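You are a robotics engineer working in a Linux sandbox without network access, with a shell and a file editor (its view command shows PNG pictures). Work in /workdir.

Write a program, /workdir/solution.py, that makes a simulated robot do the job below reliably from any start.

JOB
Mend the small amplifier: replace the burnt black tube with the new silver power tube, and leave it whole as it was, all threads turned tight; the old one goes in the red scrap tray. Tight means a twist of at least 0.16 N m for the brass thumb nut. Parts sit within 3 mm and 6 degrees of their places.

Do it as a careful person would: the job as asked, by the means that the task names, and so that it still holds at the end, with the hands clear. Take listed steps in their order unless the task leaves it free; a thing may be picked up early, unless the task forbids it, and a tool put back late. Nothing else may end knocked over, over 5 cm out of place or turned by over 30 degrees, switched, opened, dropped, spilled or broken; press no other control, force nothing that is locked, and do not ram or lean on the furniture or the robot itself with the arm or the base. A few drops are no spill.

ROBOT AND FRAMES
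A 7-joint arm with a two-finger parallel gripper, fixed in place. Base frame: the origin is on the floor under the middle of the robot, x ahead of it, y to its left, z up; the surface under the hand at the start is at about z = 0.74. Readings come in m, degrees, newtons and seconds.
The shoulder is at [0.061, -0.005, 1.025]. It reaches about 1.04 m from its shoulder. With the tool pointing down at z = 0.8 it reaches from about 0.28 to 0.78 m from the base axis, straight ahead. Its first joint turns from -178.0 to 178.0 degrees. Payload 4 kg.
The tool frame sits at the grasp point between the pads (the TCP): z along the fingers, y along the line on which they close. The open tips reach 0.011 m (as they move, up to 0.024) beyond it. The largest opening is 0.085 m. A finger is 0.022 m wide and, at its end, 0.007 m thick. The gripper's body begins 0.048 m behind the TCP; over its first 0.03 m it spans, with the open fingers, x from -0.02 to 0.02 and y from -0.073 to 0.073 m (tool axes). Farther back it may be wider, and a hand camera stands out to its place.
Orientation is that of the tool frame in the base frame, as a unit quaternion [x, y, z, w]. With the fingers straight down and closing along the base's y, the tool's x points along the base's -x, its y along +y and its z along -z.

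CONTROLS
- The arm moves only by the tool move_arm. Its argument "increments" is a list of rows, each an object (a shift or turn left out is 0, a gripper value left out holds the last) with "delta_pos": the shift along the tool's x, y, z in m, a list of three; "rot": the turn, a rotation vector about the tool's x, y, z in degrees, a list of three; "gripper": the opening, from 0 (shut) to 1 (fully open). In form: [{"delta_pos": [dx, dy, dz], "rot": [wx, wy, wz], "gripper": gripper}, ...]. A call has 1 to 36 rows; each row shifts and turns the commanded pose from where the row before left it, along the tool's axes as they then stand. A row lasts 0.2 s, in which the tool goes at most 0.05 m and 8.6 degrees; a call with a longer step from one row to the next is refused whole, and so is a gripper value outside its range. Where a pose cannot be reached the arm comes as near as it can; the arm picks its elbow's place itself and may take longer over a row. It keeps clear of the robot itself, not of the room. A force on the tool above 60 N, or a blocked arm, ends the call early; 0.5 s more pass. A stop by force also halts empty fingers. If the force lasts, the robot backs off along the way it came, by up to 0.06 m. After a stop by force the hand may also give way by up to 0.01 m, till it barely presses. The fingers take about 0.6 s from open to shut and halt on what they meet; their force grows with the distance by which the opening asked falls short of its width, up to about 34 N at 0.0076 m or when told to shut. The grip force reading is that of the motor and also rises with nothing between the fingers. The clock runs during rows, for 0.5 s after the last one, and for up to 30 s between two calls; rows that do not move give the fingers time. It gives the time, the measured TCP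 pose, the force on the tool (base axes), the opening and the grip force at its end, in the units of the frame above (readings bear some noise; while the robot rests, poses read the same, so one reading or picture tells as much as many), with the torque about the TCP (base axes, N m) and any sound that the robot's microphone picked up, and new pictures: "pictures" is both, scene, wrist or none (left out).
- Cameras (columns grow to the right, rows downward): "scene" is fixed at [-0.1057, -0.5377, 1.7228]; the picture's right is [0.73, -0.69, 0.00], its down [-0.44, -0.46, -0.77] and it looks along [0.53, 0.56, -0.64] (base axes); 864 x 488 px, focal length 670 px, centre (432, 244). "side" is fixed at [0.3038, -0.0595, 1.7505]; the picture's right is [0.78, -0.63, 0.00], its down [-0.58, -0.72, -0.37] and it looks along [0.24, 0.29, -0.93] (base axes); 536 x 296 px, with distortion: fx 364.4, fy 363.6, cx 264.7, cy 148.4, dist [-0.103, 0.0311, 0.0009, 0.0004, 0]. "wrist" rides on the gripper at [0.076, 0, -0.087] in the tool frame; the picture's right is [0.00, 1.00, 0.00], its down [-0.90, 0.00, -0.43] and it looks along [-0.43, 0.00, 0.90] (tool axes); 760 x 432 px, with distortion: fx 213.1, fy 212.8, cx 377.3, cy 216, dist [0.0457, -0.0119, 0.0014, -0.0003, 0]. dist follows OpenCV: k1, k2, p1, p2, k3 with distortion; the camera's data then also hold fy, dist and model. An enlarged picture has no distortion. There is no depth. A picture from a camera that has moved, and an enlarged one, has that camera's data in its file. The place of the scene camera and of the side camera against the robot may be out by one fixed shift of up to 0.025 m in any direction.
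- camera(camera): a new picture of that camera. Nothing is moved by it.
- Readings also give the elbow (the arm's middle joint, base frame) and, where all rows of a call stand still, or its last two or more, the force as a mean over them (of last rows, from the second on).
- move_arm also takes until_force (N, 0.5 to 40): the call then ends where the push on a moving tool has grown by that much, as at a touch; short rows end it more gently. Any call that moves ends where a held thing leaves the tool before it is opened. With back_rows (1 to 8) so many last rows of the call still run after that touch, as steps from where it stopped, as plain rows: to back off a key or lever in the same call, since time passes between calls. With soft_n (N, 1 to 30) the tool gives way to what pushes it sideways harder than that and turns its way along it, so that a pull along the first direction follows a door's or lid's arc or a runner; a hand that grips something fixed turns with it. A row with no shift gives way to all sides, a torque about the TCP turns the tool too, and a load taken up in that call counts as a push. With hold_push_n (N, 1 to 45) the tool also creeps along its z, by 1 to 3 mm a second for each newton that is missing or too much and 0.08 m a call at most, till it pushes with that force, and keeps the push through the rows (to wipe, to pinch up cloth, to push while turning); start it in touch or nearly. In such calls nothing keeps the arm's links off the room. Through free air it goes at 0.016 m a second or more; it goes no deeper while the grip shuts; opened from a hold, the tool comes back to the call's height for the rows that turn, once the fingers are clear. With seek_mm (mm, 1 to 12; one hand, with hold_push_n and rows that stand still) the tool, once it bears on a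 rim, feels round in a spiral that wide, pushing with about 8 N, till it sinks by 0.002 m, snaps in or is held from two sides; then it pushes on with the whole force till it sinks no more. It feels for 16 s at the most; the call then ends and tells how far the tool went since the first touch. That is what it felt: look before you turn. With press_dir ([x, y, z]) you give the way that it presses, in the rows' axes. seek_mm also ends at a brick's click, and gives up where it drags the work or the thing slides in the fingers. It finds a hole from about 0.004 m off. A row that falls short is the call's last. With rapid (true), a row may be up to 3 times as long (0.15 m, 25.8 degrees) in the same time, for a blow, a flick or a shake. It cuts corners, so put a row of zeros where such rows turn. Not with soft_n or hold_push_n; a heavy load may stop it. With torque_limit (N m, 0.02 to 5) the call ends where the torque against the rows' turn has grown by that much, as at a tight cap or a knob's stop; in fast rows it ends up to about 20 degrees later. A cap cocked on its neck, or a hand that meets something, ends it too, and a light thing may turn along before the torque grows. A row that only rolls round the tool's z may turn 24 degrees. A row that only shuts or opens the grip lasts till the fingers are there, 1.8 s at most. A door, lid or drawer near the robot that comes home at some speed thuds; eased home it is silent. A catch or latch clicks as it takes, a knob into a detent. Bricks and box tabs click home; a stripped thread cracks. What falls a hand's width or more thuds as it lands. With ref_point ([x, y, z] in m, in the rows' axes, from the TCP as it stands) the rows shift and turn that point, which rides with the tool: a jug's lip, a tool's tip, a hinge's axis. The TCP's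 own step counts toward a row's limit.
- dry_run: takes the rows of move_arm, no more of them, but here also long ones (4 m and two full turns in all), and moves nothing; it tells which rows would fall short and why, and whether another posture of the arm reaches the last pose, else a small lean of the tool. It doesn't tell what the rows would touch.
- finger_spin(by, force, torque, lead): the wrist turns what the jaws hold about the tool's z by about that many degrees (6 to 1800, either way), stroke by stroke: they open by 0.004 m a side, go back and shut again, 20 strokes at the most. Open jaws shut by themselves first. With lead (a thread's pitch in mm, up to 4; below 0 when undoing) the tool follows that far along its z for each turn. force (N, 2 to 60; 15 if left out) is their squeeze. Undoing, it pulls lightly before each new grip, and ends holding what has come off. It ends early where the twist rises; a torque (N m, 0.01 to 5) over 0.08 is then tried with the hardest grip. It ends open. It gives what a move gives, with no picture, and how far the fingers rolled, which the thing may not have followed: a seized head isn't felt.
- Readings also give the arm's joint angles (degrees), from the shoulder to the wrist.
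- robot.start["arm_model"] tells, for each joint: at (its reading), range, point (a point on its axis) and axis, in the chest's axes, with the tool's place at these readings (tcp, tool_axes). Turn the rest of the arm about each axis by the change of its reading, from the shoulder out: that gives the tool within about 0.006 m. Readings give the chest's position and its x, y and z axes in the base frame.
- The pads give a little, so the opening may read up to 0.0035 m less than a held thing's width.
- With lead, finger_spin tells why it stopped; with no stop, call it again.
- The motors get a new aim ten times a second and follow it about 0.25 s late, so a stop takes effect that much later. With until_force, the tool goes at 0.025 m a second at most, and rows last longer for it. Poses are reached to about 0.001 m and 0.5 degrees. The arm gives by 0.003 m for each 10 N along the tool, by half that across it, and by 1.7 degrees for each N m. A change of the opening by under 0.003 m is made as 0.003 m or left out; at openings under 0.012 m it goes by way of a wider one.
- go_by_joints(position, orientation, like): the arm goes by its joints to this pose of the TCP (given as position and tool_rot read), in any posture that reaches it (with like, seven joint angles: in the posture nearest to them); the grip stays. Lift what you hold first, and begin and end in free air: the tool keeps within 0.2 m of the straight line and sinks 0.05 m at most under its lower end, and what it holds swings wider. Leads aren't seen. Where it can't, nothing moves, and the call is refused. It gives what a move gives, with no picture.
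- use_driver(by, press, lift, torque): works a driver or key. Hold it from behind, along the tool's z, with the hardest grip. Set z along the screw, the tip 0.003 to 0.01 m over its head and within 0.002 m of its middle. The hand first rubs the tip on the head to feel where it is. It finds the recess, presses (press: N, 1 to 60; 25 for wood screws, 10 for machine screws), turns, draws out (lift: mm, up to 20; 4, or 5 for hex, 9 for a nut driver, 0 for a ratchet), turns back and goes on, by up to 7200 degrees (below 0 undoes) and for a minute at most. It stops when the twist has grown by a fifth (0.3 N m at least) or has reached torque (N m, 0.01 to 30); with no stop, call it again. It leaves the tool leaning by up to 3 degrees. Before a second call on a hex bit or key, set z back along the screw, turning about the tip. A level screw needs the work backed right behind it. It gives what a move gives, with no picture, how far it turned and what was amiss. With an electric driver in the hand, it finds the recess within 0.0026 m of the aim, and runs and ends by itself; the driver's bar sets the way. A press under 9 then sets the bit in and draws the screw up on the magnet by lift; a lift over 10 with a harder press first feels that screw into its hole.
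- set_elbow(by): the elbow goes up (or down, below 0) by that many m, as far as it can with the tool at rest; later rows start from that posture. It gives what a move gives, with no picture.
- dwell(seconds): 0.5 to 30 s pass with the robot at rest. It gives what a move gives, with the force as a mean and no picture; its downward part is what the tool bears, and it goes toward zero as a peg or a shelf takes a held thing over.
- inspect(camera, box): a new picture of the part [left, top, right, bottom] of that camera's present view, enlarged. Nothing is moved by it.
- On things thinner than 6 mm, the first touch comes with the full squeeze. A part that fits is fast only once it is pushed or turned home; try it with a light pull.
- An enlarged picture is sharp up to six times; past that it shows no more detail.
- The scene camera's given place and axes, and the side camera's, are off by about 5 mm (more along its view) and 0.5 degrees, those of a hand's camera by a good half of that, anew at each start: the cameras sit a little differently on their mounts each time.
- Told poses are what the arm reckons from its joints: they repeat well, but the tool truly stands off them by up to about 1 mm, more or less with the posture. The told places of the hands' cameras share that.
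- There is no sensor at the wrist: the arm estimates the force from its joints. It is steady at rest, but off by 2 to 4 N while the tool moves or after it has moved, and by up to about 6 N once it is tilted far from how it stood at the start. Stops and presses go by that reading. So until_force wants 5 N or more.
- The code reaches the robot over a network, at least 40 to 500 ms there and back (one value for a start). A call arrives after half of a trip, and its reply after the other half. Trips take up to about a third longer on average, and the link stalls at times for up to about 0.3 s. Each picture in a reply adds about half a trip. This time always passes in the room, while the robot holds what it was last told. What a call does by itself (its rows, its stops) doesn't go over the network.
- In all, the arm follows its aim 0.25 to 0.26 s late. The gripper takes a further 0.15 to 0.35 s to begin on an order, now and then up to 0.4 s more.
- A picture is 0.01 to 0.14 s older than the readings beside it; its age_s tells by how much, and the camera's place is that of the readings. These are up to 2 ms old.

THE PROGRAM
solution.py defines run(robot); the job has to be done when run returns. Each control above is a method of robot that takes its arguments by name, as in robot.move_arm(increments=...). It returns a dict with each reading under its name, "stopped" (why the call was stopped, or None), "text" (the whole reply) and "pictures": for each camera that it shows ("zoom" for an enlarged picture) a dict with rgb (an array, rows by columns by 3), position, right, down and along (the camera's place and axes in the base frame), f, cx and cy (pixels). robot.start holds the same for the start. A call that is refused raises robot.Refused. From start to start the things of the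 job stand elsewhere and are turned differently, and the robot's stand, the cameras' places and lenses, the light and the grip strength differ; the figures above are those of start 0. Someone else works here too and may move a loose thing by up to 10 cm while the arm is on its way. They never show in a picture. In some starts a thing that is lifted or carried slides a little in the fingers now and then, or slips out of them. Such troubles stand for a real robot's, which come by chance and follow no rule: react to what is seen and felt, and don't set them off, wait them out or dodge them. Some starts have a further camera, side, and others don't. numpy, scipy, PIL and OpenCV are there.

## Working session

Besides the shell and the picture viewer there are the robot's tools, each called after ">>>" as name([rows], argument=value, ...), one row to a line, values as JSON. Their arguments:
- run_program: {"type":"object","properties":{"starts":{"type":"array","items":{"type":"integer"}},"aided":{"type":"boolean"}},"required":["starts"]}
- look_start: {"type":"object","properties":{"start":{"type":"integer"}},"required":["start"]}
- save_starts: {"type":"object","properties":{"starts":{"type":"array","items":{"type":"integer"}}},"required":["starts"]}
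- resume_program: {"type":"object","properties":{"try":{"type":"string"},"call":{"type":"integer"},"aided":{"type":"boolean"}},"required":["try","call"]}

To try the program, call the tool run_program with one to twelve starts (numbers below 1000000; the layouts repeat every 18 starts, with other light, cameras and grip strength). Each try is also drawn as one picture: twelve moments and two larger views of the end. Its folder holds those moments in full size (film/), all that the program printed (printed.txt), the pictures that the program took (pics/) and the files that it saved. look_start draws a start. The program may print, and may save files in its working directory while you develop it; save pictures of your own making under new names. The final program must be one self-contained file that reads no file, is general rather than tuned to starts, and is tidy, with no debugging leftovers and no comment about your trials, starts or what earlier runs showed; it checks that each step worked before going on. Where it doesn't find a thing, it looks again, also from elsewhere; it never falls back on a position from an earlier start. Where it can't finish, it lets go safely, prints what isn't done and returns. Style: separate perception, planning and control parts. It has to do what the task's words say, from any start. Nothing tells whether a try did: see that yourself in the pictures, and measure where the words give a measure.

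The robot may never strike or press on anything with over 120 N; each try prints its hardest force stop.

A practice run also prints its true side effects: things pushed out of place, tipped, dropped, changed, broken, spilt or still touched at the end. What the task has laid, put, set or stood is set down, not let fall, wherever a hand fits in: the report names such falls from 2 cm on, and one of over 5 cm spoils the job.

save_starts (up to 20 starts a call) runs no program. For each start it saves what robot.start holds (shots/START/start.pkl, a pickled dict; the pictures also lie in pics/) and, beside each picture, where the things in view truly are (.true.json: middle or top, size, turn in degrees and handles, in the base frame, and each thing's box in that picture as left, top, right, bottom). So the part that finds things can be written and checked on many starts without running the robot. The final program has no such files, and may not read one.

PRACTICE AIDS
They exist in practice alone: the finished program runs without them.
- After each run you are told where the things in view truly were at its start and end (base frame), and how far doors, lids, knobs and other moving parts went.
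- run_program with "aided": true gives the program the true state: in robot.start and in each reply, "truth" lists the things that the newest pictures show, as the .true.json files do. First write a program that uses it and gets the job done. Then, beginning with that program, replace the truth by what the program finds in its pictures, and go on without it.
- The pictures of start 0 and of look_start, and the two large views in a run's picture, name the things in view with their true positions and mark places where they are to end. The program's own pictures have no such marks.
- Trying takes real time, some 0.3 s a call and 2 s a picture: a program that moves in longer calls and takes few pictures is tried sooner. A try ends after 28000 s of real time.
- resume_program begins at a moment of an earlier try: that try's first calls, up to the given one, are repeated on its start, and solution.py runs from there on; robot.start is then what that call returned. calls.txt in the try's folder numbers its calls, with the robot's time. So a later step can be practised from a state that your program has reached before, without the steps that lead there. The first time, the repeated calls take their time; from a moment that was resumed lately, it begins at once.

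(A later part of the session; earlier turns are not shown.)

```bash
cd /workdir && cat src/30_planning.py
```

```text
# ======================================================================================
# Planning
# ======================================================================================

class Thing:
    """A loose thing. pose is None while its place is unknown; width is what the fingers read on it."""

    def __init__(self, name, shape, width=None):
        self.name, self.shape, self.width = name, shape, width
        self.pose = None
        self.skin = shape.skin()


class Kinematics:
    """The arm with its elbow up."""

    def __init__(self, start):
        model = start['arm_model']
        self.zero, self.limits = np.array(model['at']), np.array(model['range'])
        self.points, self.axes = np.array(model['point']), np.array(model['axis'])
        self.tool = pose_of(model['tcp'], Rotation.from_matrix(np.array(model['tool_axes']).T).as_matrix())
        self.chest = pose_of(start['chest position'], np.array(start['chest axes']).T)
        self.shoulder = spot(self.chest, *self.points[0, :2], self.points[1, 2])
        self.wrist = np.linalg.norm(self.points[5] - self.tool[:3, 3])
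        self.upper, self.fore = np.linalg.norm(np.diff(self.points[[1, 3, 5]], axis=0), axis=1)

    def forward(self, joints):
        pose, points, axes = self.chest, [], []
        for point, axis, angle in zip(self.points, self.axes, np.radians(joints - self.zero)):
            points.append(spot(pose, *point))
            axes.append(pose[:3, :3] @ axis)
            turn = cv2.Rodrigues(axis * angle)[0]
            pose = pose @ pose_of(point - turn @ point, turn)
        return pose @ self.tool, np.array(points), np.array(axes)

    def bearing(self, point):
        return np.degrees(np.arctan2(*(point - self.shoulder)[1::-1]))

    def heading(self, pose, roll=0.0):
        """A pose's heading, unwrapped so that the last joint is as near to roll as can be."""
        middle = self.bearing(pose[:3, 3]) - 180.0 + roll
        return middle + wrap(stance_of(pose)[0] - middle)

    def slack(self, pose):
        """How much farther the wrist could be from the shoulder."""
        return self.upper + self.fore - np.linalg.norm(spot(pose, 0, 0, -self.wrist) - self.shoulder)

    def bend(self, pose):
        """The angle between the forearm and the tool."""
        line = spot(pose, 0, 0, -self.wrist) - self.shoulder
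        length, level = np.linalg.norm(line), np.linalg.norm(line[:2])
        dip = np.arccos(min((self.fore ** 2 + length ** 2 - self.upper ** 2) / (2 * self.fore * length), 1)) - np.arctan2(line[2], level)
        return np.degrees(np.arccos(np.r_[line[:2] / level * np.cos(dip), -np.sin(dip)] @ pose[:3, 2]))

    def within_span(self, pose, spare=0.0):
        return self.slack(pose) > 0.01 + 0.003 * spare and self.bend(pose) < self.limits[5, 1] - 6 - spare

    def solve(self, pose):
        """Joint angles for a pose, or None where it is out of comfortable reach."""
        if not self.within_span(pose):
            return None
        bearing = self.bearing(spot(pose, 0, 0, -self.wrist))
        joints = np.array([bearing, 35, 0, 75, 0, 70, 180 + self.heading(pose) - bearing])
        for _ in range(40):
            reached, points, axes = self.forward(joints)
            error = np.r_[pose[:3, 3] - reached[:3, 3], 0.3 * cv2.Rodrigues(pose[:3, :3] @ reached[:3, :3].T)[0].ravel()]
            jacobian = np.vstack([np.cross(axes, reached[:3, 3] - points).T, 0.3 * axes.T])[:, [0, 1, 3, 4, 5, 6]]
            change = np.linalg.solve(jacobian.T @ jacobian + 1e-5 * np.eye(6), jacobian.T @ error)
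            joints += np.insert(np.degrees(change) * min(1.0, 0.4 / (np.abs(change).max() + 1e-9)), 2, 0.0)
            if np.linalg.norm(error) < 2e-4:
                room = np.minimum(joints - self.limits[:, 0], self.limits[:, 1] - joints)
                return joints if (room > (5, 5, 5, 5, 20, 5, 20)).all() else None
        return None


@functools.lru_cache(maxsize=64)
def hand_skin(opening):
    front, back = hand_parts(opening)
    return np.vstack([prism(*part, 0.007) for part in front] + [prism(*part, 0.02) for part in back])


def block(x, y, top):
    """An upright block from ranges of x and y: its middle, axes, half sizes and top."""
    return np.array([np.mean(x), np.mean(y)]), np.eye(2), np.array([np.ptp(x), np.ptp(y)]) / 2, top


def post(y, radius, top):
    return block((-radius, radius), (y - radius, y + radius), top)


# The amplifier without its loose parts, and what is kept clear beyond the board's edges.
FIXED_BLOCKS = (
    [block((-0.046, 0.105), (-0.115, 0.115), CHASSIS_TOP), block((-0.061, -0.04), (-0.02, 0.07), 0.038),
     block((0.058, 0.1), (-0.014, 0.102), 0.107), block((0.05, 0.06), (0.035, 0.095), 0.098),
     block((0.058, 0.1), (-0.094, -0.036), 0.097), block((0.05, 0.06), (-0.087, -0.043), 0.09)]
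    + [post(y, radius, top) for y in (-STUD_Y, STUD_Y) for radius, top in ((0.005, 0.128), (0.003, STUD_TOP))]
    + [block((-0.16, 0.2), (0.275, 0.45), 0.1), block((-0.5, 0.5), (0.45, 0.8), 0.5), block((-0.2, 0.3), (-0.7, -0.31), 0.04)]
    + [block((0.17 + 0.55 * z, 0.5), (-0.25, 0.21), z + 0.03) for z in np.arange(0, 0.27, 0.03)])
# The cage keeps out of the lanes in which the hand leans to pull a tube, the nuts out of the cage's corner.
KEPT_FREE = {CAGE: [block((-0.06, 0.06), (-0.3, 0.3), 0.2)], NUT: [block((-0.18, -0.1), (0.08, 0.26), 0.2)]}


class Layout:
    """The amplifier's frame and the loose things, as a height map for the hand and its load."""

    def __init__(self, kinematics):
        self.kinematics, self.amplifier, self.things = kinematics, None, []

    def at(self, x, y, z, yaw=0.0, pitch=0.0):
        return self.amplifier @ frame((x, y, z), yaw, pitch)

    def tool_at(self, x, y, z, heading, lean=0.0):
        return self.amplifier @ tool_pose((x, y, z), heading, lean)

    def local(self, pose):
        return np.linalg.inv(self.amplifier) @ pose

    def blocks(self, without=None, only=None):
        blocks = [] if only else list(FIXED_BLOCKS)
        for thing in [only] if only else self.things:
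            if thing.pose is None or thing is without:
                continue
            pose = self.local(thing.pose)
            points = carry(pose, corners(*thing.shape.bounds))
            axes = frame(yaw=yaw_of(pose) if abs(pose[2, 0]) < 0.7 else 0.0)[:2, :2]
            flat = points[:, :2] @ axes
            middle, half, top = axes @ (flat.max(axis=0) + flat.min(axis=0)) / 2, np.ptp(flat, axis=0) / 2, points[:, 2].max()
            if thing.shape is TRAY:
                for side in np.vstack([np.eye(2), -np.eye(2)]):
                    blocks.append((middle + axes @ (side * (half - 0.0015)), axes, np.where(side, 0.0015, half), top))
            else:
                blocks.append((middle, axes, half, top))
        return blocks

    def lift(self, pose, points, margin, blocks):
        """How far points that ride with a pose have to rise to be clear of all blocks by a margin (0 if they are)."""
        points = carry(self.local(pose), points)
        points, lift = points[points[:, 2].argsort()], 0.0
        for middle, axes, half, top in blocks:
            low = points[:np.searchsorted(points[:, 2], top + margin - lift)]
            over = (np.abs((low[:, :2] - middle) @ axes) < half + margin).all(axis=1)
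            if over.any():
                lift = top + margin - low[over.argmax(), 2]
        return lift

    def fits(self, pose, points, margin, blocks):
        """Whether the hand can come down to a pose from above."""
        kinematics = self.kinematics
        return (kinematics.within_span(raised(pose, 0.03)) and self.lift(pose, points, margin, blocks) <= 0
                and kinematics.solve(pose) is not None)

    def path(self, start, roll, end, points, blocks, margin=0.014):
        """Poses from start to end: straight up, across at the least safe height, straight down.

        roll is the last joint's angle at the start. The hand stands upright for a wide turn.
        """
        stances = [(self.kinematics.heading(start, roll), stance_of(start)[1]), (self.kinematics.heading(end), stance_of(end)[1])]
        (first, _), (last, _) = stances
        if abs(last - first) > 45:
            stances[1:1] = [(first + np.sign(last - first) * 15, 0.0), (last - np.sign(last - first) * 15, 0.0)]
        turned = np.r_[0, np.cumsum(np.linalg.norm(np.diff(stances, axis=0), axis=1) + 1e-6)]
        count = int(max(np.linalg.norm((end - start)[:2, 3]) / 0.015, turned[-1] / 7)) + 1
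        poses = [tool_pose((1 - share) * start[:3, 3] + share * end[:3, 3], *(np.interp(share * turned[-1], turned, angles) for angles in zip(*stances)))
                 for share in np.linspace(0, 1, count + 1)]
        poses[0], poses[-1] = start, end
        for _ in range(3):
            poses = self.arched(poses, points, blocks + [block((-2, 2), (-2, 2), 0.0)], margin)
            if all(self.kinematics.within_span(pose) for pose in poses[1:-1]):
                break
            poses[1:-1] = [self.within_reach(pose) for pose in poses[1:-1]]
        return [*poses, end]

    def arched(self, poses, points, blocks, margin):
        """Poses raised into one smooth arch that clears all blocks."""
        needed = np.pad([pose[2, 3] + self.lift(pose, points, margin, blocks) for pose in poses], 2, mode='edge')
        needed = np.max([needed[k:k + len(poses)] for k in range(5)], axis=0)
        heights = np.minimum(np.maximum.accumulate(needed), np.maximum.accumulate(needed[::-1])[::-1])
        ramp = 0.012 * np.arange(len(poses))
        for order in (slice(None), slice(None, None, -1)):
            heights[order] = np.maximum.accumulate(heights[order] + ramp) - ramp
        return [raised(pose, height - pose[2, 3]) for pose, height in zip(poses, heights)]

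    def within_reach(self, pose):
        """A pose drawn toward the robot as far as needed."""
        inward = -pose[:3, 3] * (1, 1, 0) / np.linalg.norm(pose[:2, 3])
        return shifted(pose, inward * next((d for d in np.arange(0, 0.4, 0.004) if self.kinematics.within_span(shifted(pose, inward * d), 1.0)), 0))

    def places(self, wish, yaws):
        """Spots and turns all over the board, those nearest to a wished (x, y) first."""
        spots = itertools.product(np.arange(BOARD_X[0] + 0.03, BOARD_X[1], 0.02), np.arange(BOARD_Y[0] + 0.03, BOARD_Y[1], 0.02), enumerate(yaws))
        return [(x, y, yaw) for x, y, (_, yaw) in sorted(spots, key=lambda s: np.hypot(s[0] - wish[0], s[1] - wish[1]) + 0.01 * s[2][0])]

    def parking(self, thing, grip, wish, yaws, next_grasp=None):
        """A free place on the board for a held thing, from which next_grasp can take it again."""
        blocks = self.blocks(without=thing)
        hand, outline = hand_skin(round(thing.width + 0.02, 3)), corners(*thing.shape.bounds)
        for margin in (0.013, 0.006):
            for x, y, yaw in self.places(wish, yaws):
                pose = self.at(x, y, thing.shape.rest, yaw)
                extent = carry(self.local(pose), outline)[:, :2]
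                if (extent < np.array([BOARD_X[0], BOARD_Y[0]]) + 0.008).any() or (extent > np.array([BOARD_X[1], BOARD_Y[1]]) - 0.008).any():
                    continue
                if self.lift(pose, thing.skin, margin, blocks + KEPT_FREE.get(thing.shape, [])):
                    continue
                grasps = [np.linalg.inv(grip)] + ([] if next_grasp is None else [next_grasp])
                if all(self.fits(pose @ grasp, hand, 0.7 * margin, blocks) for grasp in grasps):
                    return pose
        raise Trouble(f'there is no room on the board for the {thing.name}')

    def grasp(self, thing, grasps):
        """The first of some grasps (tool poses in the thing's frame) that has room, and the opening for it."""
        blocks = self.blocks(without=thing)
        for spare, margin in ((0.016, 0.004), (0.011, 0.002), (0.007, 0.0005)):
            opening = round(thing.width + spare, 3)
            for grasp in grasps:
                if self.fits(thing.pose @ grasp, hand_skin(opening), margin, blocks):
                    return grasp, opening
        return None, None

    def socket_place(self, tube, grip, side, opening):
        """A tube's pose in a socket, turned so that the leaning hand has room and is well within reach."""
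        blocks, best = self.blocks(without=tube), []
        for swing in range(-25, 26, 5):
            pose = self.at(0, side * SOCKET_Y, SOCKET_TOP, swing - 90 * side, -90)
            tool = pose @ np.linalg.inv(grip)
            margin = next((m for m in (0.005, 0.003, 0.001) if self.fits(tool, hand_skin(opening), m, blocks)), None)
            if margin and self.kinematics.within_span(raised(tool, 0.11)):
                best.append((abs(swing) - 4000 * margin + 1000 * max(0.05 - self.kinematics.slack(tool), 0), swing, pose))
        return min(best)[2] if best else None

    def tray_place(self, tube, grip, tray):
        """A pose for the held tube on the tray's floor, as nearly level and lengthwise as the hand allows."""
        blocks, walls = self.blocks(without=tray), self.blocks(only=tray)
        hand = hand_skin(round(tube.width + 0.005, 3))
        options = itertools.product((0, 180), range(-32, 33, 8), range(-24, 17, 8), (0, -0.005, 0.005), (0, -0.006, 0.006))
        options = sorted(options, key=lambda o: abs(o[1]) + 1.5 * abs(o[2] + 4) + 1000 * (abs(o[3]) + abs(o[4])))
        for margin in (0.008, 0.003):
            for end, swing, tilt, along, across in options:
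                pose = tray.pose @ frame((along, across, 0), end + swing, tilt) @ frame(((SPIGOT - TUBE_LENGTH) / 2, 0, 0))
                pose = raised(pose, tray.pose[2, 3] - 0.026 - carry(pose, tube.skin)[:, 2].min())
                tool = pose @ np.linalg.inv(grip)
                if (self.kinematics.within_span(tool) and not self.lift(pose, tube.skin, margin / 2, walls)
                        and not self.lift(tool, hand, margin / 8, walls) and self.fits(tool, hand, margin, blocks)):
                    return pose
        raise Trouble('the hand does not fit into the scrap tray')

    def in_view(self, eye, point, thing):
        """Whether nothing that is known hides a point."""
        ray = np.linspace(point + 0.004 * UP, eye, 80)
        return not self.lift(np.eye(4), ray, 0.0, self.blocks(without=thing))


def from_above(height, headings):
    return [tool_pose((0, 0, height), heading) for heading in headings]


def on_tube(along, heading, lean, depth):
    """A tube between the finger tips, its axis by depth beyond the TCP."""
    return tool_pose((along, 0, 0), heading, lean) @ frame((0, 0, -depth))


# Grasps are tool poses in the thing's frame, the best first.
NUT_GRASP_HEIGHT = 0.0145
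GRASPS = {NUT: from_above(NUT_GRASP_HEIGHT, (-90, 90, 180, -135, 135, -45, 45, 0)),
          CAGE: from_above(0.0, (0, 180)),
          KEEPER: from_above(0.017, (0, 180)),
          TUBE: [on_tube(along, heading, lean, 0.013 + abs(lean) / 10000)
                 for lean in (0, 15, -15, 30) for along in (0.032, 0.044, 0.026) for heading in (0, 180)]}
SOCKET_GRASP = on_tube(TUBE_GRIP, 0, 35, 0.016)     # clears the stud when the tube stands in its socket
```

```bash
cd /workdir && cat src/40_control.py
```

```text
# ======================================================================================
# Control
# ======================================================================================

class Arm:
    """Moves the hand through poses. aim is where the hand was last sent, pose where it is."""

    def __init__(self, robot):
        self.robot = robot
        self.read(robot.start)
        self.aim = self.pose

    def read(self, reply):
        self.pose = pose_of(reply['position'], Rotation.from_quat(reply['tool_rot']).as_matrix())
        self.opening, self.joints = reply['gripper_width'], np.array(reply['joint angles'])
        self.stopped = reply['stopped'] or ('out of reach' if 'out of reach' in reply['text'] else None)
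        self.heard = str(reply.get('heard', ''))

    def follow(self, poses, pace=0.035, turn=8.0, **options):
        """Go through poses, or set the opening where a number stands among them. False if stopped early."""
        rows, aims = [], [self.aim]
        for target in poses:
            if np.isscalar(target):
                rows.append({'gripper': float(np.clip(target / FULL_OPENING, 0, 1))})
                aims.append(aims[-1])
                continue
            start, step = aims[-1], step_between(aims[-1], target)
            count = max(1, int(np.ceil(max(np.linalg.norm(step[:3]) / pace, np.linalg.norm(step[3:]) / turn) - 1e-6)))
            for index in range(1, count + 1):
                aims.append(start @ motion(step * index / count))
                row = step_between(*aims[-2:])
                rows.append({'delta_pos': row[:3].tolist(), 'rot': row[3:].tolist()})
        for chunk in np.array_split(np.arange(len(rows)), (len(rows) + 35) // 36):
            self.read(self.robot.move_arm(increments=[rows[index] for index in chunk], **options))
            if self.stopped:
                self.aim = self.pose
                return False
        self.aim = aims[-1]
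        return True

    def move(self, poses, **options):
        """Like follow, in free air: a stop is trouble."""
        if not self.follow(poses, **options):
            raise Trouble(f'the arm was stopped: {self.stopped}')

    def shut(self):
        self.follow([0.0])

    def release(self, opening):
        """Open the fingers; the robot then holds the hand where it stands."""
        self.follow([opening])
        self.aim = self.pose

    def correct(self, target, gain=1.0):
        """Go to a target, taking out a share of the error that friction has left."""
        self.aim = self.aim @ motion(gain * step_between(self.aim, self.pose))
        self.move([target], pace=0.01)

    def home_in(self, target, points, tolerance=0.0005):
        """Sink the last millimetres to a target until points (tool frame) are sideways on their marks."""
        for index, height in enumerate(2 * (0.0045, 0.003, 0.0015, 0.0)):
            self.correct(raised(target, height), 0.4 if index else 0.8)
            miss = np.linalg.norm((carry(self.pose, points) - carry(target, points))[:, :2], axis=1).max()
            if height < 0.002 and miss < tolerance:
                break

    def feel(self, distance, force, pace=0.002):
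        """Go straight up by distance (down, if below 0) until the push grows by force. True if it did."""
        start = self.aim
        if self.follow([raised(start, distance)], pace=pace, until_force=force):
            return False
        self.aim = raised(start, self.pose[2, 3] - start[2, 3])
        return True

    def go_by_joints(self, pose, joints):
        quaternion = Rotation.from_matrix(pose[:3, :3]).as_quat()
        self.read(self.robot.go_by_joints(position=pose[:3, 3].tolist(), orientation=quaternion.tolist(), like=joints.tolist()))
        self.aim = self.pose

    def raise_elbow(self):
        if abs(self.joints[2]) > 35:
            self.read(self.robot.set_elbow(by=0.3))
            self.aim = self.pose

    def spin_tight(self, torque):
        """Turn the nut between the fingers until it resists with torque. True if it did."""
        self.read(self.robot.finger_spin(by=720, force=30, torque=torque, lead=PITCH * 1000))
        self.aim = self.pose
        return 'torque asked' in str(self.stopped)


class Camera:
    """Takes pictures with the hand camera."""

    def __init__(self, robot, arm):
        self.robot, self.arm, self.mount = robot, arm, np.eye(4)
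        self.lens = Picture(robot.start['pictures']['wrist'])

    def wide(self):
        return Picture(self.robot.camera(camera='wrist')['pictures']['wrist'], self.mount, self.arm.opening)

    def close(self, points, border=0.012):
        """An enlarged picture of some points with a border around them."""
        pose = self.arm.pose @ CAMERA @ self.mount
        around = (points[:, None] + border * np.vstack([np.eye(3)[:2], -np.eye(3)[:2]])).reshape(-1, 3)
        pixels = np.clip(self.lens.project(around, pose), 0, self.lens.size)
        half = self.lens.size / 2 * np.clip((np.ptp(pixels, axis=0) / self.lens.size).max(), 1 / 6, 1)
        middle = np.clip((pixels.min(axis=0) + pixels.max(axis=0)) / 2, half, self.lens.size - half)
        box = np.rint(np.r_[middle - half, middle + half]).astype(int).tolist()
        return Picture(self.robot.inspect(camera='wrist', box=box)['pictures']['zoom'], self.mount, self.arm.opening)

    def of(self, shape, pose, border=0.012):
        return self.close(carry(pose, shape.outline(UP)[:, :3]), border)
```

```bash
cd /workdir && cat src/50_job.py
```

```text
# ======================================================================================
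# The job
# ======================================================================================

HOVER = 0.04            # over a grasp, with the finger tips above the thing
STROKE = 220.0          # one turn of the wrist on a nut
TIGHT = 0.27            # N m asked for, with room for the wrist's rough reading
ATTEMPTS = 4
OVERVIEWS = [(-0.04, -0.01, 0.31, -180), (-0.08, -0.17, 0.24, -180), (-0.08, 0.15, 0.24, -180), (-0.12, -0.05, 0.27, -90), (-0.12, 0.05, 0.27, -270)]
NUT_VIEWS = [(0.26, -180, 0), (0.2, -180, 0), (0.2, -270, 0), (0.245, -270, -40), (0.26, -90, 0), (0.245, -90, -40), (0.2, -90, 0)]
PROBES = [(0, 0), (0, 0), (1, 0), (-1, 0), (0, 1), (0, -1), (1, 1), (-1, -1), (1, -1), (-1, 1), (2, 0), (-2, 0)]


class Job:
    def __init__(self, robot):
        self.robot, self.arm = robot, Arm(robot)
        self.camera, self.layout = Camera(robot, self.arm), Layout(Kinematics(robot.start))
        self.nuts = {1: Thing('left nut', NUT, 0.0235), -1: Thing('right nut', NUT, 0.0235)}
        self.tubes = {1: Thing('left tube', TUBE, 0.029), -1: Thing('right tube', TUBE, 0.029)}
        self.cage, self.keeper = Thing('cage', CAGE, 0.048), Thing('keeper bar', KEEPER, 0.0335)
        self.new_tube, self.tray, self.stand = Thing('silver tube', TUBE, 0.029), Thing('scrap tray', TRAY), Thing('stand', STAND)
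        self.layout.things = [*self.nuts.values(), *self.tubes.values(), self.cage, self.keeper, self.new_tube, self.tray, self.stand]
        self.mounted = set()        # the things that sit in their places on the amplifier
        self.held = self.grip = None
        self.burnt_side = None

    # ---- moving about ----

    def travel(self, target, opening=None):
        """Take the hand and its load over everything to a target."""
        points = [hand_skin(round(width, 3)) for width in (self.arm.opening, opening) if width is not None]
        if self.held:
            points.append(carry(self.grip, self.held.skin))
        self.arm.raise_elbow()
        self.arm.aim = self.arm.pose
        path = self.layout.path(self.arm.pose, self.arm.joints[6], target, np.vstack(points), self.layout.blocks())
        self.arm.move(path[:1] + ([] if opening is None else [opening]) + path[1:], pace=0.022 if self.held else 0.035)

    def view_from(self, x, y, z, heading, lean=0.0, opening=None):
        self.travel(self.layout.within_reach(self.layout.tool_at(x, y, z, heading, lean)), opening)

    # ---- finding things ----

    def find_amplifier(self):
        """Look down from near the robot, first where the first pictures suggest, until the nuts show."""
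        pictures = [Picture(data, opening=self.arm.opening if name == 'wrist' else None) for name, data in self.robot.start['pictures'].items()]
        guess = find_board(pictures)[0]
        first = np.clip(np.degrees(np.arctan2(guess[1, 3], guess[0, 3])), -50, 50)
        for bearing in (first, first / 3, -45, 0, 35):
            lookout = frame(yaw=bearing) @ tool_pose((0.47, 0, BOARD_LEVEL + 0.37), -180, 32)
            self.arm.go_by_joints(lookout, self.layout.kinematics.solve(lookout))
            rough, _ = find_around(self.camera.wide(), LID, [spot(frame(yaw=bearing), 0.6, 0, BOARD_LEVEL + NUT_TOP)], 0.25)
            lid, score = find_near(self.camera.of(LID, rough, 0.04), LID, rough)
            if score > 0.8:
                away = lid[:3, 0] @ lid[:3, 3] > 0
                self.layout.amplifier = frame((*lid[:2, 3], BOARD_LEVEL), yaw_of(lid) + (0 if away else 180))
                self.enter_parts()
                return
        raise Trouble('the amplifier was not found')

    def seat(self, thing):
        """The pose of a part in its place on the amplifier."""
        for side in (1, -1):
            if thing is self.nuts[side]:
                return self.layout.at(0, side * STUD_Y, NUT_TOP)
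            if thing is self.tubes[side]:
                return self.layout.at(0, side * SOCKET_Y, SOCKET_TOP, -90 * side, -90)
        return self.layout.at(0, 0, CAGE_TOP if thing is self.cage else KEEPER_TOP, -90)

    def enter_parts(self):
        self.mounted = {*self.nuts.values(), *self.tubes.values(), self.cage, self.keeper}
        for thing in self.mounted:
            thing.pose = self.seat(thing)

    def calibrate(self):
        """See the nuts from all sides, which tells both the amplifier's place and the camera's."""
        sightings = []
        for height, heading, lean in NUT_VIEWS:
            self.view_from(0, 0, height, heading, lean)
            lid = self.layout.at(0, 0, NUT_TOP)
            picture = self.camera.of(LID, lid, 0.004)
            lid, _ = find_near(picture, LID, lid, 0.01, (0.01, 0.01, 0.005, 0, 0, 5))
            for side in (1, -1):
                nut, score = find_near(picture, NUT, lid @ frame((0, side * STUD_Y, 0)), 0.002, (0.003, 0.003, 0.003, 0, 0, 0))
                if score > SURE:
                    sightings.append((picture, (0, side * STUD_Y, NUT_TOP), picture.project(nut[:3, 3])))
            if len(sightings) >= 2:
                self.camera.mount, self.layout.amplifier, miss = calibrate(sightings, raised(lid, BOARD_LEVEL - lid[2, 3]))
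        if len(sightings) < 8 or miss > 0.001:
            raise Trouble('the nuts were not seen well enough')
        self.enter_parts()

    def pick_out(self, picture, thing, spots, reach):
        """Look for a loose thing around some spots (x, y) of a picture and note where it is."""
        def allowed(pose):
            return self.layout.in_view(picture.pose[:3, 3], spot(pose, *np.mean(thing.shape.bounds, axis=0)[:2], 0), thing)

        middles = [spot(self.layout.amplifier, x, y, thing.shape.rest) for x, y in spots]
        pose, score = find_around(picture, thing.shape, middles, reach, allowed)
        thing.pose = pose if score > thing.shape.sure else None
        return thing.pose is not None

    def search(self, things):
        """Look over the whole board, from further places as long as a thing is missing."""
        tiles = list(itertools.product((-0.11, 0.08), (-0.22, -0.01, 0.2)))
        for view in OVERVIEWS:
            self.view_from(*view, opening=None if self.held else FULL_OPENING)
            picture = self.camera.close(carry(self.layout.amplifier, corners((BOARD_X[0], BOARD_Y[0], 0), (BOARD_X[1], BOARD_Y[1], 0))))
            things = [thing for thing in things if not self.pick_out(picture, thing, tiles, 0.11)]
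            if not things:
                return
        if things != [self.stand]:
            raise Trouble(f'the {things[0].name} was not found')

    def confirm(self, thing):
        """Look again at a thing below the hand. True if it is still where it was thought to be."""
        before = thing.pose
        pose, score = find_near(self.camera.of(thing.shape, before, 0.015), thing.shape, before)
        if score > thing.shape.sure:
            thing.pose = pose
            return np.linalg.norm(pose[:3, 3] - before[:3, 3]) < 0.005
        self.mounted.discard(thing)
        thing.pose = None
        return False

    def find_stud(self, side):
        """The tip of a stud, as seen from where the hand is; its reckoned place if it does not show."""
        expected = self.layout.at(0, side * STUD_Y, STUD_TOP)
        pose, score = find_near(self.camera.of(STUD, expected), STUD, expected, 0.003, (0.002, 0.002, 0.0002, 0, 0, 0))
        return pose[:3, 3] if score > SURE else expected[:3, 3]

    def check_studs(self, heading):
        """Measure the studs past the held part, and set the amplifier's frame by them."""
        ahead = frame(yaw=heading)[:3, 0]
        self.view_from(-0.075, 0.055 * ahead[1], STUD_TOP + 0.02 - self.held.shape.bounds[0][2] + 0.02, heading)
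        left, right = self.find_stud(1), self.find_stud(-1)
        if abs(np.linalg.norm(left - right) - 2 * STUD_Y) < 0.001:
            middle = np.r_[(left + right)[:2] / 2, self.layout.amplifier[2, 3]]
            self.layout.amplifier = frame(middle, np.degrees(np.arctan2(*(left - right)[1::-1])) - 90)

    def find_burnt_tube(self):
        for x, heading in ((-0.08, -90), (-0.08, -270), (-0.12, -180)):
            self.view_from(x, 0.06 * frame(yaw=heading)[1, 0], 0.2, heading, opening=FULL_OPENING)
            picture = self.camera.close(np.vstack([carry(tube.pose, tube.skin) for tube in self.tubes.values()]))
            brightness = {side: glass_brightness(picture, tube.pose) for side, tube in self.tubes.items()}
            side = min(brightness, key=brightness.get)
            if brightness[-side] + 5 > 2 * (brightness[side] + 5):
                self.burnt_side, self.tubes[side].name = side, 'black tube'
                return
        raise Trouble('neither tube looks burnt')

    # ---- taking and setting down ----

    def reach_for(self, thing, grasps):
        """Hover over a thing, following it if it has been moved. Gives the grasp, or None if none has room."""
        for _ in range(ATTEMPTS + 1):
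            if thing.pose is None:
                self.search([thing])
            grasp, opening = self.layout.grasp(thing, grasps)
            if grasp is None:
                return None
            self.travel(raised(thing.pose @ grasp, HOVER), opening)
            self.arm.raise_elbow()
            if self.confirm(thing):
                return grasp
        raise Trouble(f'the {thing.name} does not stay in one place')

    def close_on(self, thing, grasp, height=HOVER):
        """Come down from a height over a grasp and shut the fingers."""
        target = thing.pose @ grasp
        self.arm.correct(raised(target, height - 0.006))
        self.arm.correct(raised(target, height - 0.008), 0.4)
        if self.arm.feel(0.008 - height, 9, 0.005):
            raise Trouble(f'the fingers met something over the {thing.name}')
        self.arm.correct(target, 0.4)
        error = step_between(target, self.arm.pose) * (1, 0, 1, 0, 1, 0)
        self.arm.shut()
        if abs(self.arm.opening - thing.width) > 0.003:
            self.arm.release(thing.width + 0.012)
            raise Trouble(f'the fingers did not close on the {thing.name}')
        self.grip = np.linalg.inv(grasp @ motion(error))
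        if not thing.shape.period:
            self.grip = self.grip @ frame(yaw=stance_of(grasp)[0])

    def hold(self, thing):
        self.held, thing.pose = thing, None
        self.mounted.discard(thing)

    def take(self, thing, grasps=None):
        """Pick up a loose thing. False if the hand has no room for any of the grasps."""
        if self.held is thing:
            return True
        grasp = self.reach_for(thing, grasps or GRASPS[thing.shape])
        if grasp is None:
            if grasps:
                return False
            raise Trouble(f'the hand has no room around the {thing.name}')
        self.close_on(thing, grasp)
        way = STUD_TOP - KEEPER_TOP + 0.004 - thing.shape.bounds[0][2] if thing in self.mounted else 0.01
        self.hold(thing)
        if self.arm.feel(way, 18, 0.005):
            raise Trouble(f'the {thing.name} did not come free')
        self.check_grip()
        return True

    def check_grip(self):
        """Measure how the held thing sits in the fingers, and give its pose."""
        thing, expected = self.held, self.arm.pose @ self.grip
        if abs(self.arm.opening - thing.width) > 0.004:
            raise Trouble(f'the {thing.name} is not in the fingers')
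        picture = self.camera.of(thing.shape, expected, 0.014)
        if thing.shape is TUBE and self.layout.local(expected)[2, 0] > 0.9:
            picture.hide(carry(self.layout.at(0, self.burnt_side * STUD_Y, 0), arc(0.0065, 8, (0, 0, CHASSIS_TOP))[:, :3].repeat(2, 0) + np.tile([(0, 0, 0), (0, 0, 0.105)], (8, 1))))
        pose, score = find_in_fingers(picture, thing.shape, expected)
        if score > thing.shape.sure_held:
            self.grip = np.linalg.inv(self.arm.pose) @ pose
        return self.arm.pose @ self.grip

    def tool_for(self, pose):
        return pose @ np.linalg.inv(self.grip)

    def let_go(self, spare=0.014):
        thing = self.held
        thing.pose = self.arm.pose @ self.grip
        self.arm.release(thing.width + spare)
        self.held = None

    def set_down(self, pose, spare=0.014, height=0.02):
        """Lower the held thing to a pose until it bears there, and let go."""
        thing = self.held
        self.travel(raised(self.tool_for(pose), height))
        self.check_grip()
        self.arm.correct(raised(self.tool_for(pose), height - 0.003))
        self.arm.feel(0.009 - height, 8, 0.005) or self.arm.feel(-0.014, 5.5)
        if abs(self.arm.opening - thing.width) > 0.004 or (self.arm.pose @ self.grip)[2, 3] > pose[2, 3] + 0.005:
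            raise Trouble(f'the {thing.name} did not come to rest in its place')
        self.let_go(spare)
        thing.pose = pose

    def park(self, wish, yaws=(0, 90, -90, 180), next_grasp=None):
        self.set_down(self.layout.parking(self.held, self.grip, wish, yaws, next_grasp))

    def engage(self, pose, entry, marks):
        """Bring the held part's holes or spigot (marks) over their mates and a little way in.

        pose is where the part will sit, entry how far above that it first meets its mate.
        """
        for along, across in PROBES:
            self.check_grip()
            target = raised(shifted(pose, 0.0011 * (across * self.arm.pose[:3, 1] + along * np.cross(self.arm.pose[:3, 1], UP))), entry + 0.0015)
            self.arm.home_in(self.tool_for(target), carry(self.grip, marks))
            stopped = self.arm.feel(-0.0055, 6, 0.001)
            sunk = (carry(target, marks) - carry(self.check_grip(), marks))[:, 2].min()
            if sunk > (0.0042 if stopped else 0.0032):
                return
            self.arm.move([raised(self.arm.aim, 0.009)], pace=0.004)
        raise Trouble(f'the {self.held.name} did not go into its place')

    # ---- the steps ----

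    def over_stud(self, stud, rise, heading):
        """The tool on a nut that stands by rise above its seat; heading counts from the wrist's middle."""
        height = self.layout.amplifier[2, 3] + NUT_TOP + NUT_GRASP_HEIGHT + rise
        return tool_pose((*stud[:2], height), self.layout.kinematics.bearing(stud) - 180 + heading)

    def wind(self, nut, stud, rise, heading):
        """Open around a nut and roll the wrist to a heading."""
        self.arm.release(nut.width + 0.01)
        middle = self.layout.kinematics.bearing(stud) - 180
        turn = middle + heading - self.layout.kinematics.heading(self.arm.pose, self.arm.joints[6])
        self.arm.move([self.arm.aim @ frame(yaw=-turn * share) for share in np.linspace(0, 1, int(abs(turn) / 23) + 2)[1:]], turn=23.5)
        self.arm.correct(self.over_stud(stud, rise, heading), 0.7)

    def stroke(self, nut, stud, rise, way):
        """Wind the wrist back, grip and turn the nut: way is 1 to undo it, -1 to do it up."""
        self.wind(nut, stud, rise, -way * STROKE / 2)
        turn = [self.over_stud(stud, rise + way * PITCH * share * STROKE / 360, way * STROKE * (share - 0.5)) for share in np.linspace(0.1, 1, 10)]
        self.arm.move([0.0, *turn], turn=23.5)
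        if abs(self.arm.opening - nut.width) > 0.003:
            raise Trouble(f'the fingers lost the {nut.name}')
        return rise + way * PITCH * STROKE / 360

    def come_to_nut(self, nut, stud, rise, heading):
        target = self.over_stud(stud, rise, heading)
        self.travel(raised(target, 0.025), nut.width + 0.012)
        self.arm.correct(raised(target, 0.018))
        if self.arm.feel(-0.018, 9, 0.005):
            raise Trouble(f'the fingers met something over the {nut.name}')
        self.arm.correct(target)

    def unscrew(self, side):
        nut = self.nuts[side]
        stud, rise = self.seat(nut)[:3, 3], nut.pose[2, 3] - self.seat(nut)[2, 3]
        self.come_to_nut(nut, stud, rise, -STROKE / 2)
        while rise < STUD_TOP - CAGE_TOP:
            rise = self.stroke(nut, stud, rise, 1)
            nut.pose = raised(self.seat(nut), rise)
            if rise > THREAD:
                gripping = self.arm.aim
                if not self.arm.feel(0.008, 7, 0.001):
                    self.grip = np.linalg.inv(tool_pose((0, 0, NUT_GRASP_HEIGHT), 0))
                    self.hold(nut)
                    return
                self.arm.move([gripping])
        raise Trouble(f'the {nut.name} does not come off')

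    def remove_nut(self, side):
        nut = self.nuts[side]
        if nut in self.mounted:
            self.unscrew(side)
        self.take(nut)
        self.check_grip()
        self.park((-0.02 + 0.03 * side, 0.15), (-90, 90, -180))

    def remove_cage(self):
        self.take(self.cage)
        self.park((-0.13, 0.17), (-90, 0, 180, 90))

    def remove_keeper(self):
        self.take(self.keeper)
        self.park((-0.01, 0.23), (180, 0, -90, 90))

    def pull_tube(self, tube):
        opening = round(tube.width + 0.012, 3)
        pose = self.layout.socket_place(tube, np.linalg.inv(SOCKET_GRASP), self.burnt_side, opening)
        if pose is None:
            raise Trouble('the hand has no room at the socket')
        tube.pose = pose
        self.travel(raised(pose @ SOCKET_GRASP, 0.075), opening)
        self.arm.raise_elbow()
        self.close_on(tube, SOCKET_GRASP, 0.075)
        if self.arm.feel(SPIGOT + 0.012, 35, 0.002):
            self.arm.release(opening)
            raise Trouble('the black tube did not come out')
        self.hold(tube)

    def scrap_tube(self):
        tube = self.tubes[self.burnt_side]
        if tube in self.mounted:
            self.pull_tube(tube)
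        self.take(tube)
        for _ in range(ATTEMPTS):
            if self.tray.pose is None:
                self.search([self.tray])
            self.check_grip()
            self.travel(raised(self.tool_for(self.layout.tray_place(tube, self.grip, self.tray)), 0.075))
            if self.confirm(self.tray):
                self.check_grip()
                self.set_down(self.layout.tray_place(tube, self.grip, self.tray), 0.005, 0.035)
                return
        raise Trouble('the scrap tray does not stay in one place')

    def take_new_tube(self):
        """Take the silver tube with a leaning hand, after laying it elsewhere if there is no room for that."""
        tube = self.new_tube
        for _ in range(ATTEMPTS):
            if self.take(tube, [SOCKET_GRASP]):
                if self.layout.socket_place(tube, self.grip, self.burnt_side, round(tube.width + 0.008, 3)) is not None:
                    return
            self.take(tube)
            self.park((-0.11, -0.12), (180, -135, 135, -90, 90), SOCKET_GRASP)
        raise Trouble('the silver tube cannot be taken so that it goes in')

    def fit_tube(self):
        tube, side = self.new_tube, self.burnt_side
        self.take_new_tube()
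        pose = self.layout.socket_place(tube, self.grip, side, round(tube.width + 0.008, 3))
        self.travel(raised(self.tool_for(pose), 0.11))
        self.arm.raise_elbow()
        for height, lower in ((0.11, 0.06), (0.06, 0.02)):
            self.check_grip()
            self.arm.correct(raised(self.tool_for(pose), height))
            if self.arm.feel(lower - height, 8, 0.005):
                raise Trouble('the silver tube met something over its socket')
        self.engage(pose, SPIGOT, np.array([(-SPIGOT, 0, 0)]))
        self.arm.feel(-0.022, 27, 0.001)
        if self.check_grip()[2, 3] > pose[2, 3] + 0.0015:
            raise Trouble('the silver tube did not go home')
        self.let_go(0.009)
        tube.pose = pose
        self.mounted.add(tube)

    def refit(self, thing):
        """Put the keeper bar or the cage back over the studs."""
        self.take(thing)
        heading = wrap(stance_of(self.tool_for(self.seat(thing)))[0] - yaw_of(self.layout.amplifier))
        self.check_studs(heading)
        pose = self.seat(thing)
        clear = STUD_TOP - self.layout.local(pose)[2, 3] - thing.shape.bounds[0][2] + 0.008
        entry = STUD_TOP - self.layout.local(pose)[2, 3] + (0.008 if thing is self.keeper else 0.002)
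        self.travel(raised(self.tool_for(pose), clear + 0.008))
        self.check_grip()
        self.arm.correct(raised(self.tool_for(pose), clear))
        if self.arm.feel(entry + 0.007 - clear, 8, 0.005):
            raise Trouble(f'the {thing.name} met something on its way down')
        self.engage(pose, entry, np.array([(x, 0, 0) for x in (-STUD_Y, STUD_Y)]))
        self.arm.feel(-entry - 0.002, 9, 0.002)
        if np.abs(carry(self.check_grip(), thing.skin) - carry(pose, thing.skin))[:, 2].max() > 0.003:
            raise Trouble(f'the {thing.name} did not come down to its seat')
        self.let_go()
        thing.pose = pose
        self.mounted.add(thing)

    def start_nut(self, side):
        """Set a nut on its stud and give it its first stroke."""
        nut = self.nuts[side]
        self.take(nut)
        entry, stud = STUD_TOP - CAGE_TOP, self.seat(nut)[:3, 3]
        pose = frame(stud, stance_of(self.over_stud(stud, 0, STROKE / 2))[0])
        self.travel(raised(self.tool_for(pose), entry + 0.025))
        stud = self.find_stud(side)
        pose[:2, 3] = stud[:2]
        self.arm.move([raised(self.tool_for(pose), entry + 0.008)], pace=0.01)
        self.engage(pose, entry, np.array([(0, 0, -0.012)]))
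        self.arm.feel(-0.005, 5, 0.001)
        gripping, axis = self.arm.aim, frame(stud)
        self.arm.move([axis @ frame((0, 0, -PITCH * angle / 360), -angle) @ np.linalg.inv(axis) @ gripping for angle in np.linspace(0, STROKE, 30)[1:]])
        self.let_go(0.01)
        nut.pose = raised(pose, THREAD - PITCH * STROKE / 360)
        self.mounted.add(nut)

    def fasten_nut(self, side):
        nut = self.nuts[side]
        fresh = nut not in self.mounted
        if fresh:
            self.start_nut(side)
        stud, rise = nut.pose[:3, 3], nut.pose[2, 3] - self.seat(nut)[2, 3]
        if not fresh:
            self.come_to_nut(nut, stud, rise, STROKE / 2)
        while rise > PITCH * STROKE / 360:
            rise = self.stroke(nut, stud, rise, -1)
            nut.pose[2, 3] = self.seat(nut)[2, 3] + rise
        for _ in range(ATTEMPTS):
            self.wind(nut, stud, 0.0005, 90)
            if self.arm.spin_tight(TIGHT):
                break
        else:
            raise Trouble(f'the {nut.name} does not get tight')
        self.arm.move([nut.width + 0.012, raised(self.arm.aim, 0.025)])
        nut.pose = self.seat(nut)

    def withdraw(self):
        self.view_from(-0.1, 0, 0.3, -180, opening=FULL_OPENING)

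    # ---- the whole ----

    def recover(self):
        """Note a thing that has left the fingers."""
        self.arm.read(self.robot.dwell(seconds=1.0))
        self.arm.aim = self.arm.pose
        if self.held and abs(self.arm.opening - self.held.width) > 0.004:
            self.held = None

    def steps(self):
        return [('find the amplifier', self.find_amplifier),
                ('measure the amplifier', self.calibrate),
                ('find the tray and the new tube', lambda: self.search([self.tray, self.stand, self.new_tube])),
                ('take off the left nut', lambda: self.remove_nut(1)),
                ('take off the right nut', lambda: self.remove_nut(-1)),
                ('take off the cage', self.remove_cage),
                ('take off the keeper bar', self.remove_keeper),
                ('tell the burnt tube', self.find_burnt_tube),
                ('put the black tube in the scrap tray', self.scrap_tube),
                ('fit the silver tube', self.fit_tube),
                ('put back the keeper bar', lambda: self.refit(self.keeper)),
                ('put back the cage', lambda: self.refit(self.cage)),
                ('tighten the right nut', lambda: self.fasten_nut(-1)),
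                ('tighten the left nut', lambda: self.fasten_nut(1)),
                ('withdraw', self.withdraw)]

    def attempt(self, title, step):
        for _ in range(ATTEMPTS):
            try:
                step()
                return True
            except (Trouble, self.robot.Refused) as trouble:
                print(f'{title}: {trouble}')
                self.recover()
        return False

    def run(self, first=0):
        steps = self.steps()
        for index, (title, step) in list(enumerate(steps))[first:]:
            if not self.attempt(title, step):
                print('Not done: ' + '; '.join(title for title, _ in steps[index:]))
                return
        print('The amplifier is mended.')


def run(robot):
    Job(robot).run()
```

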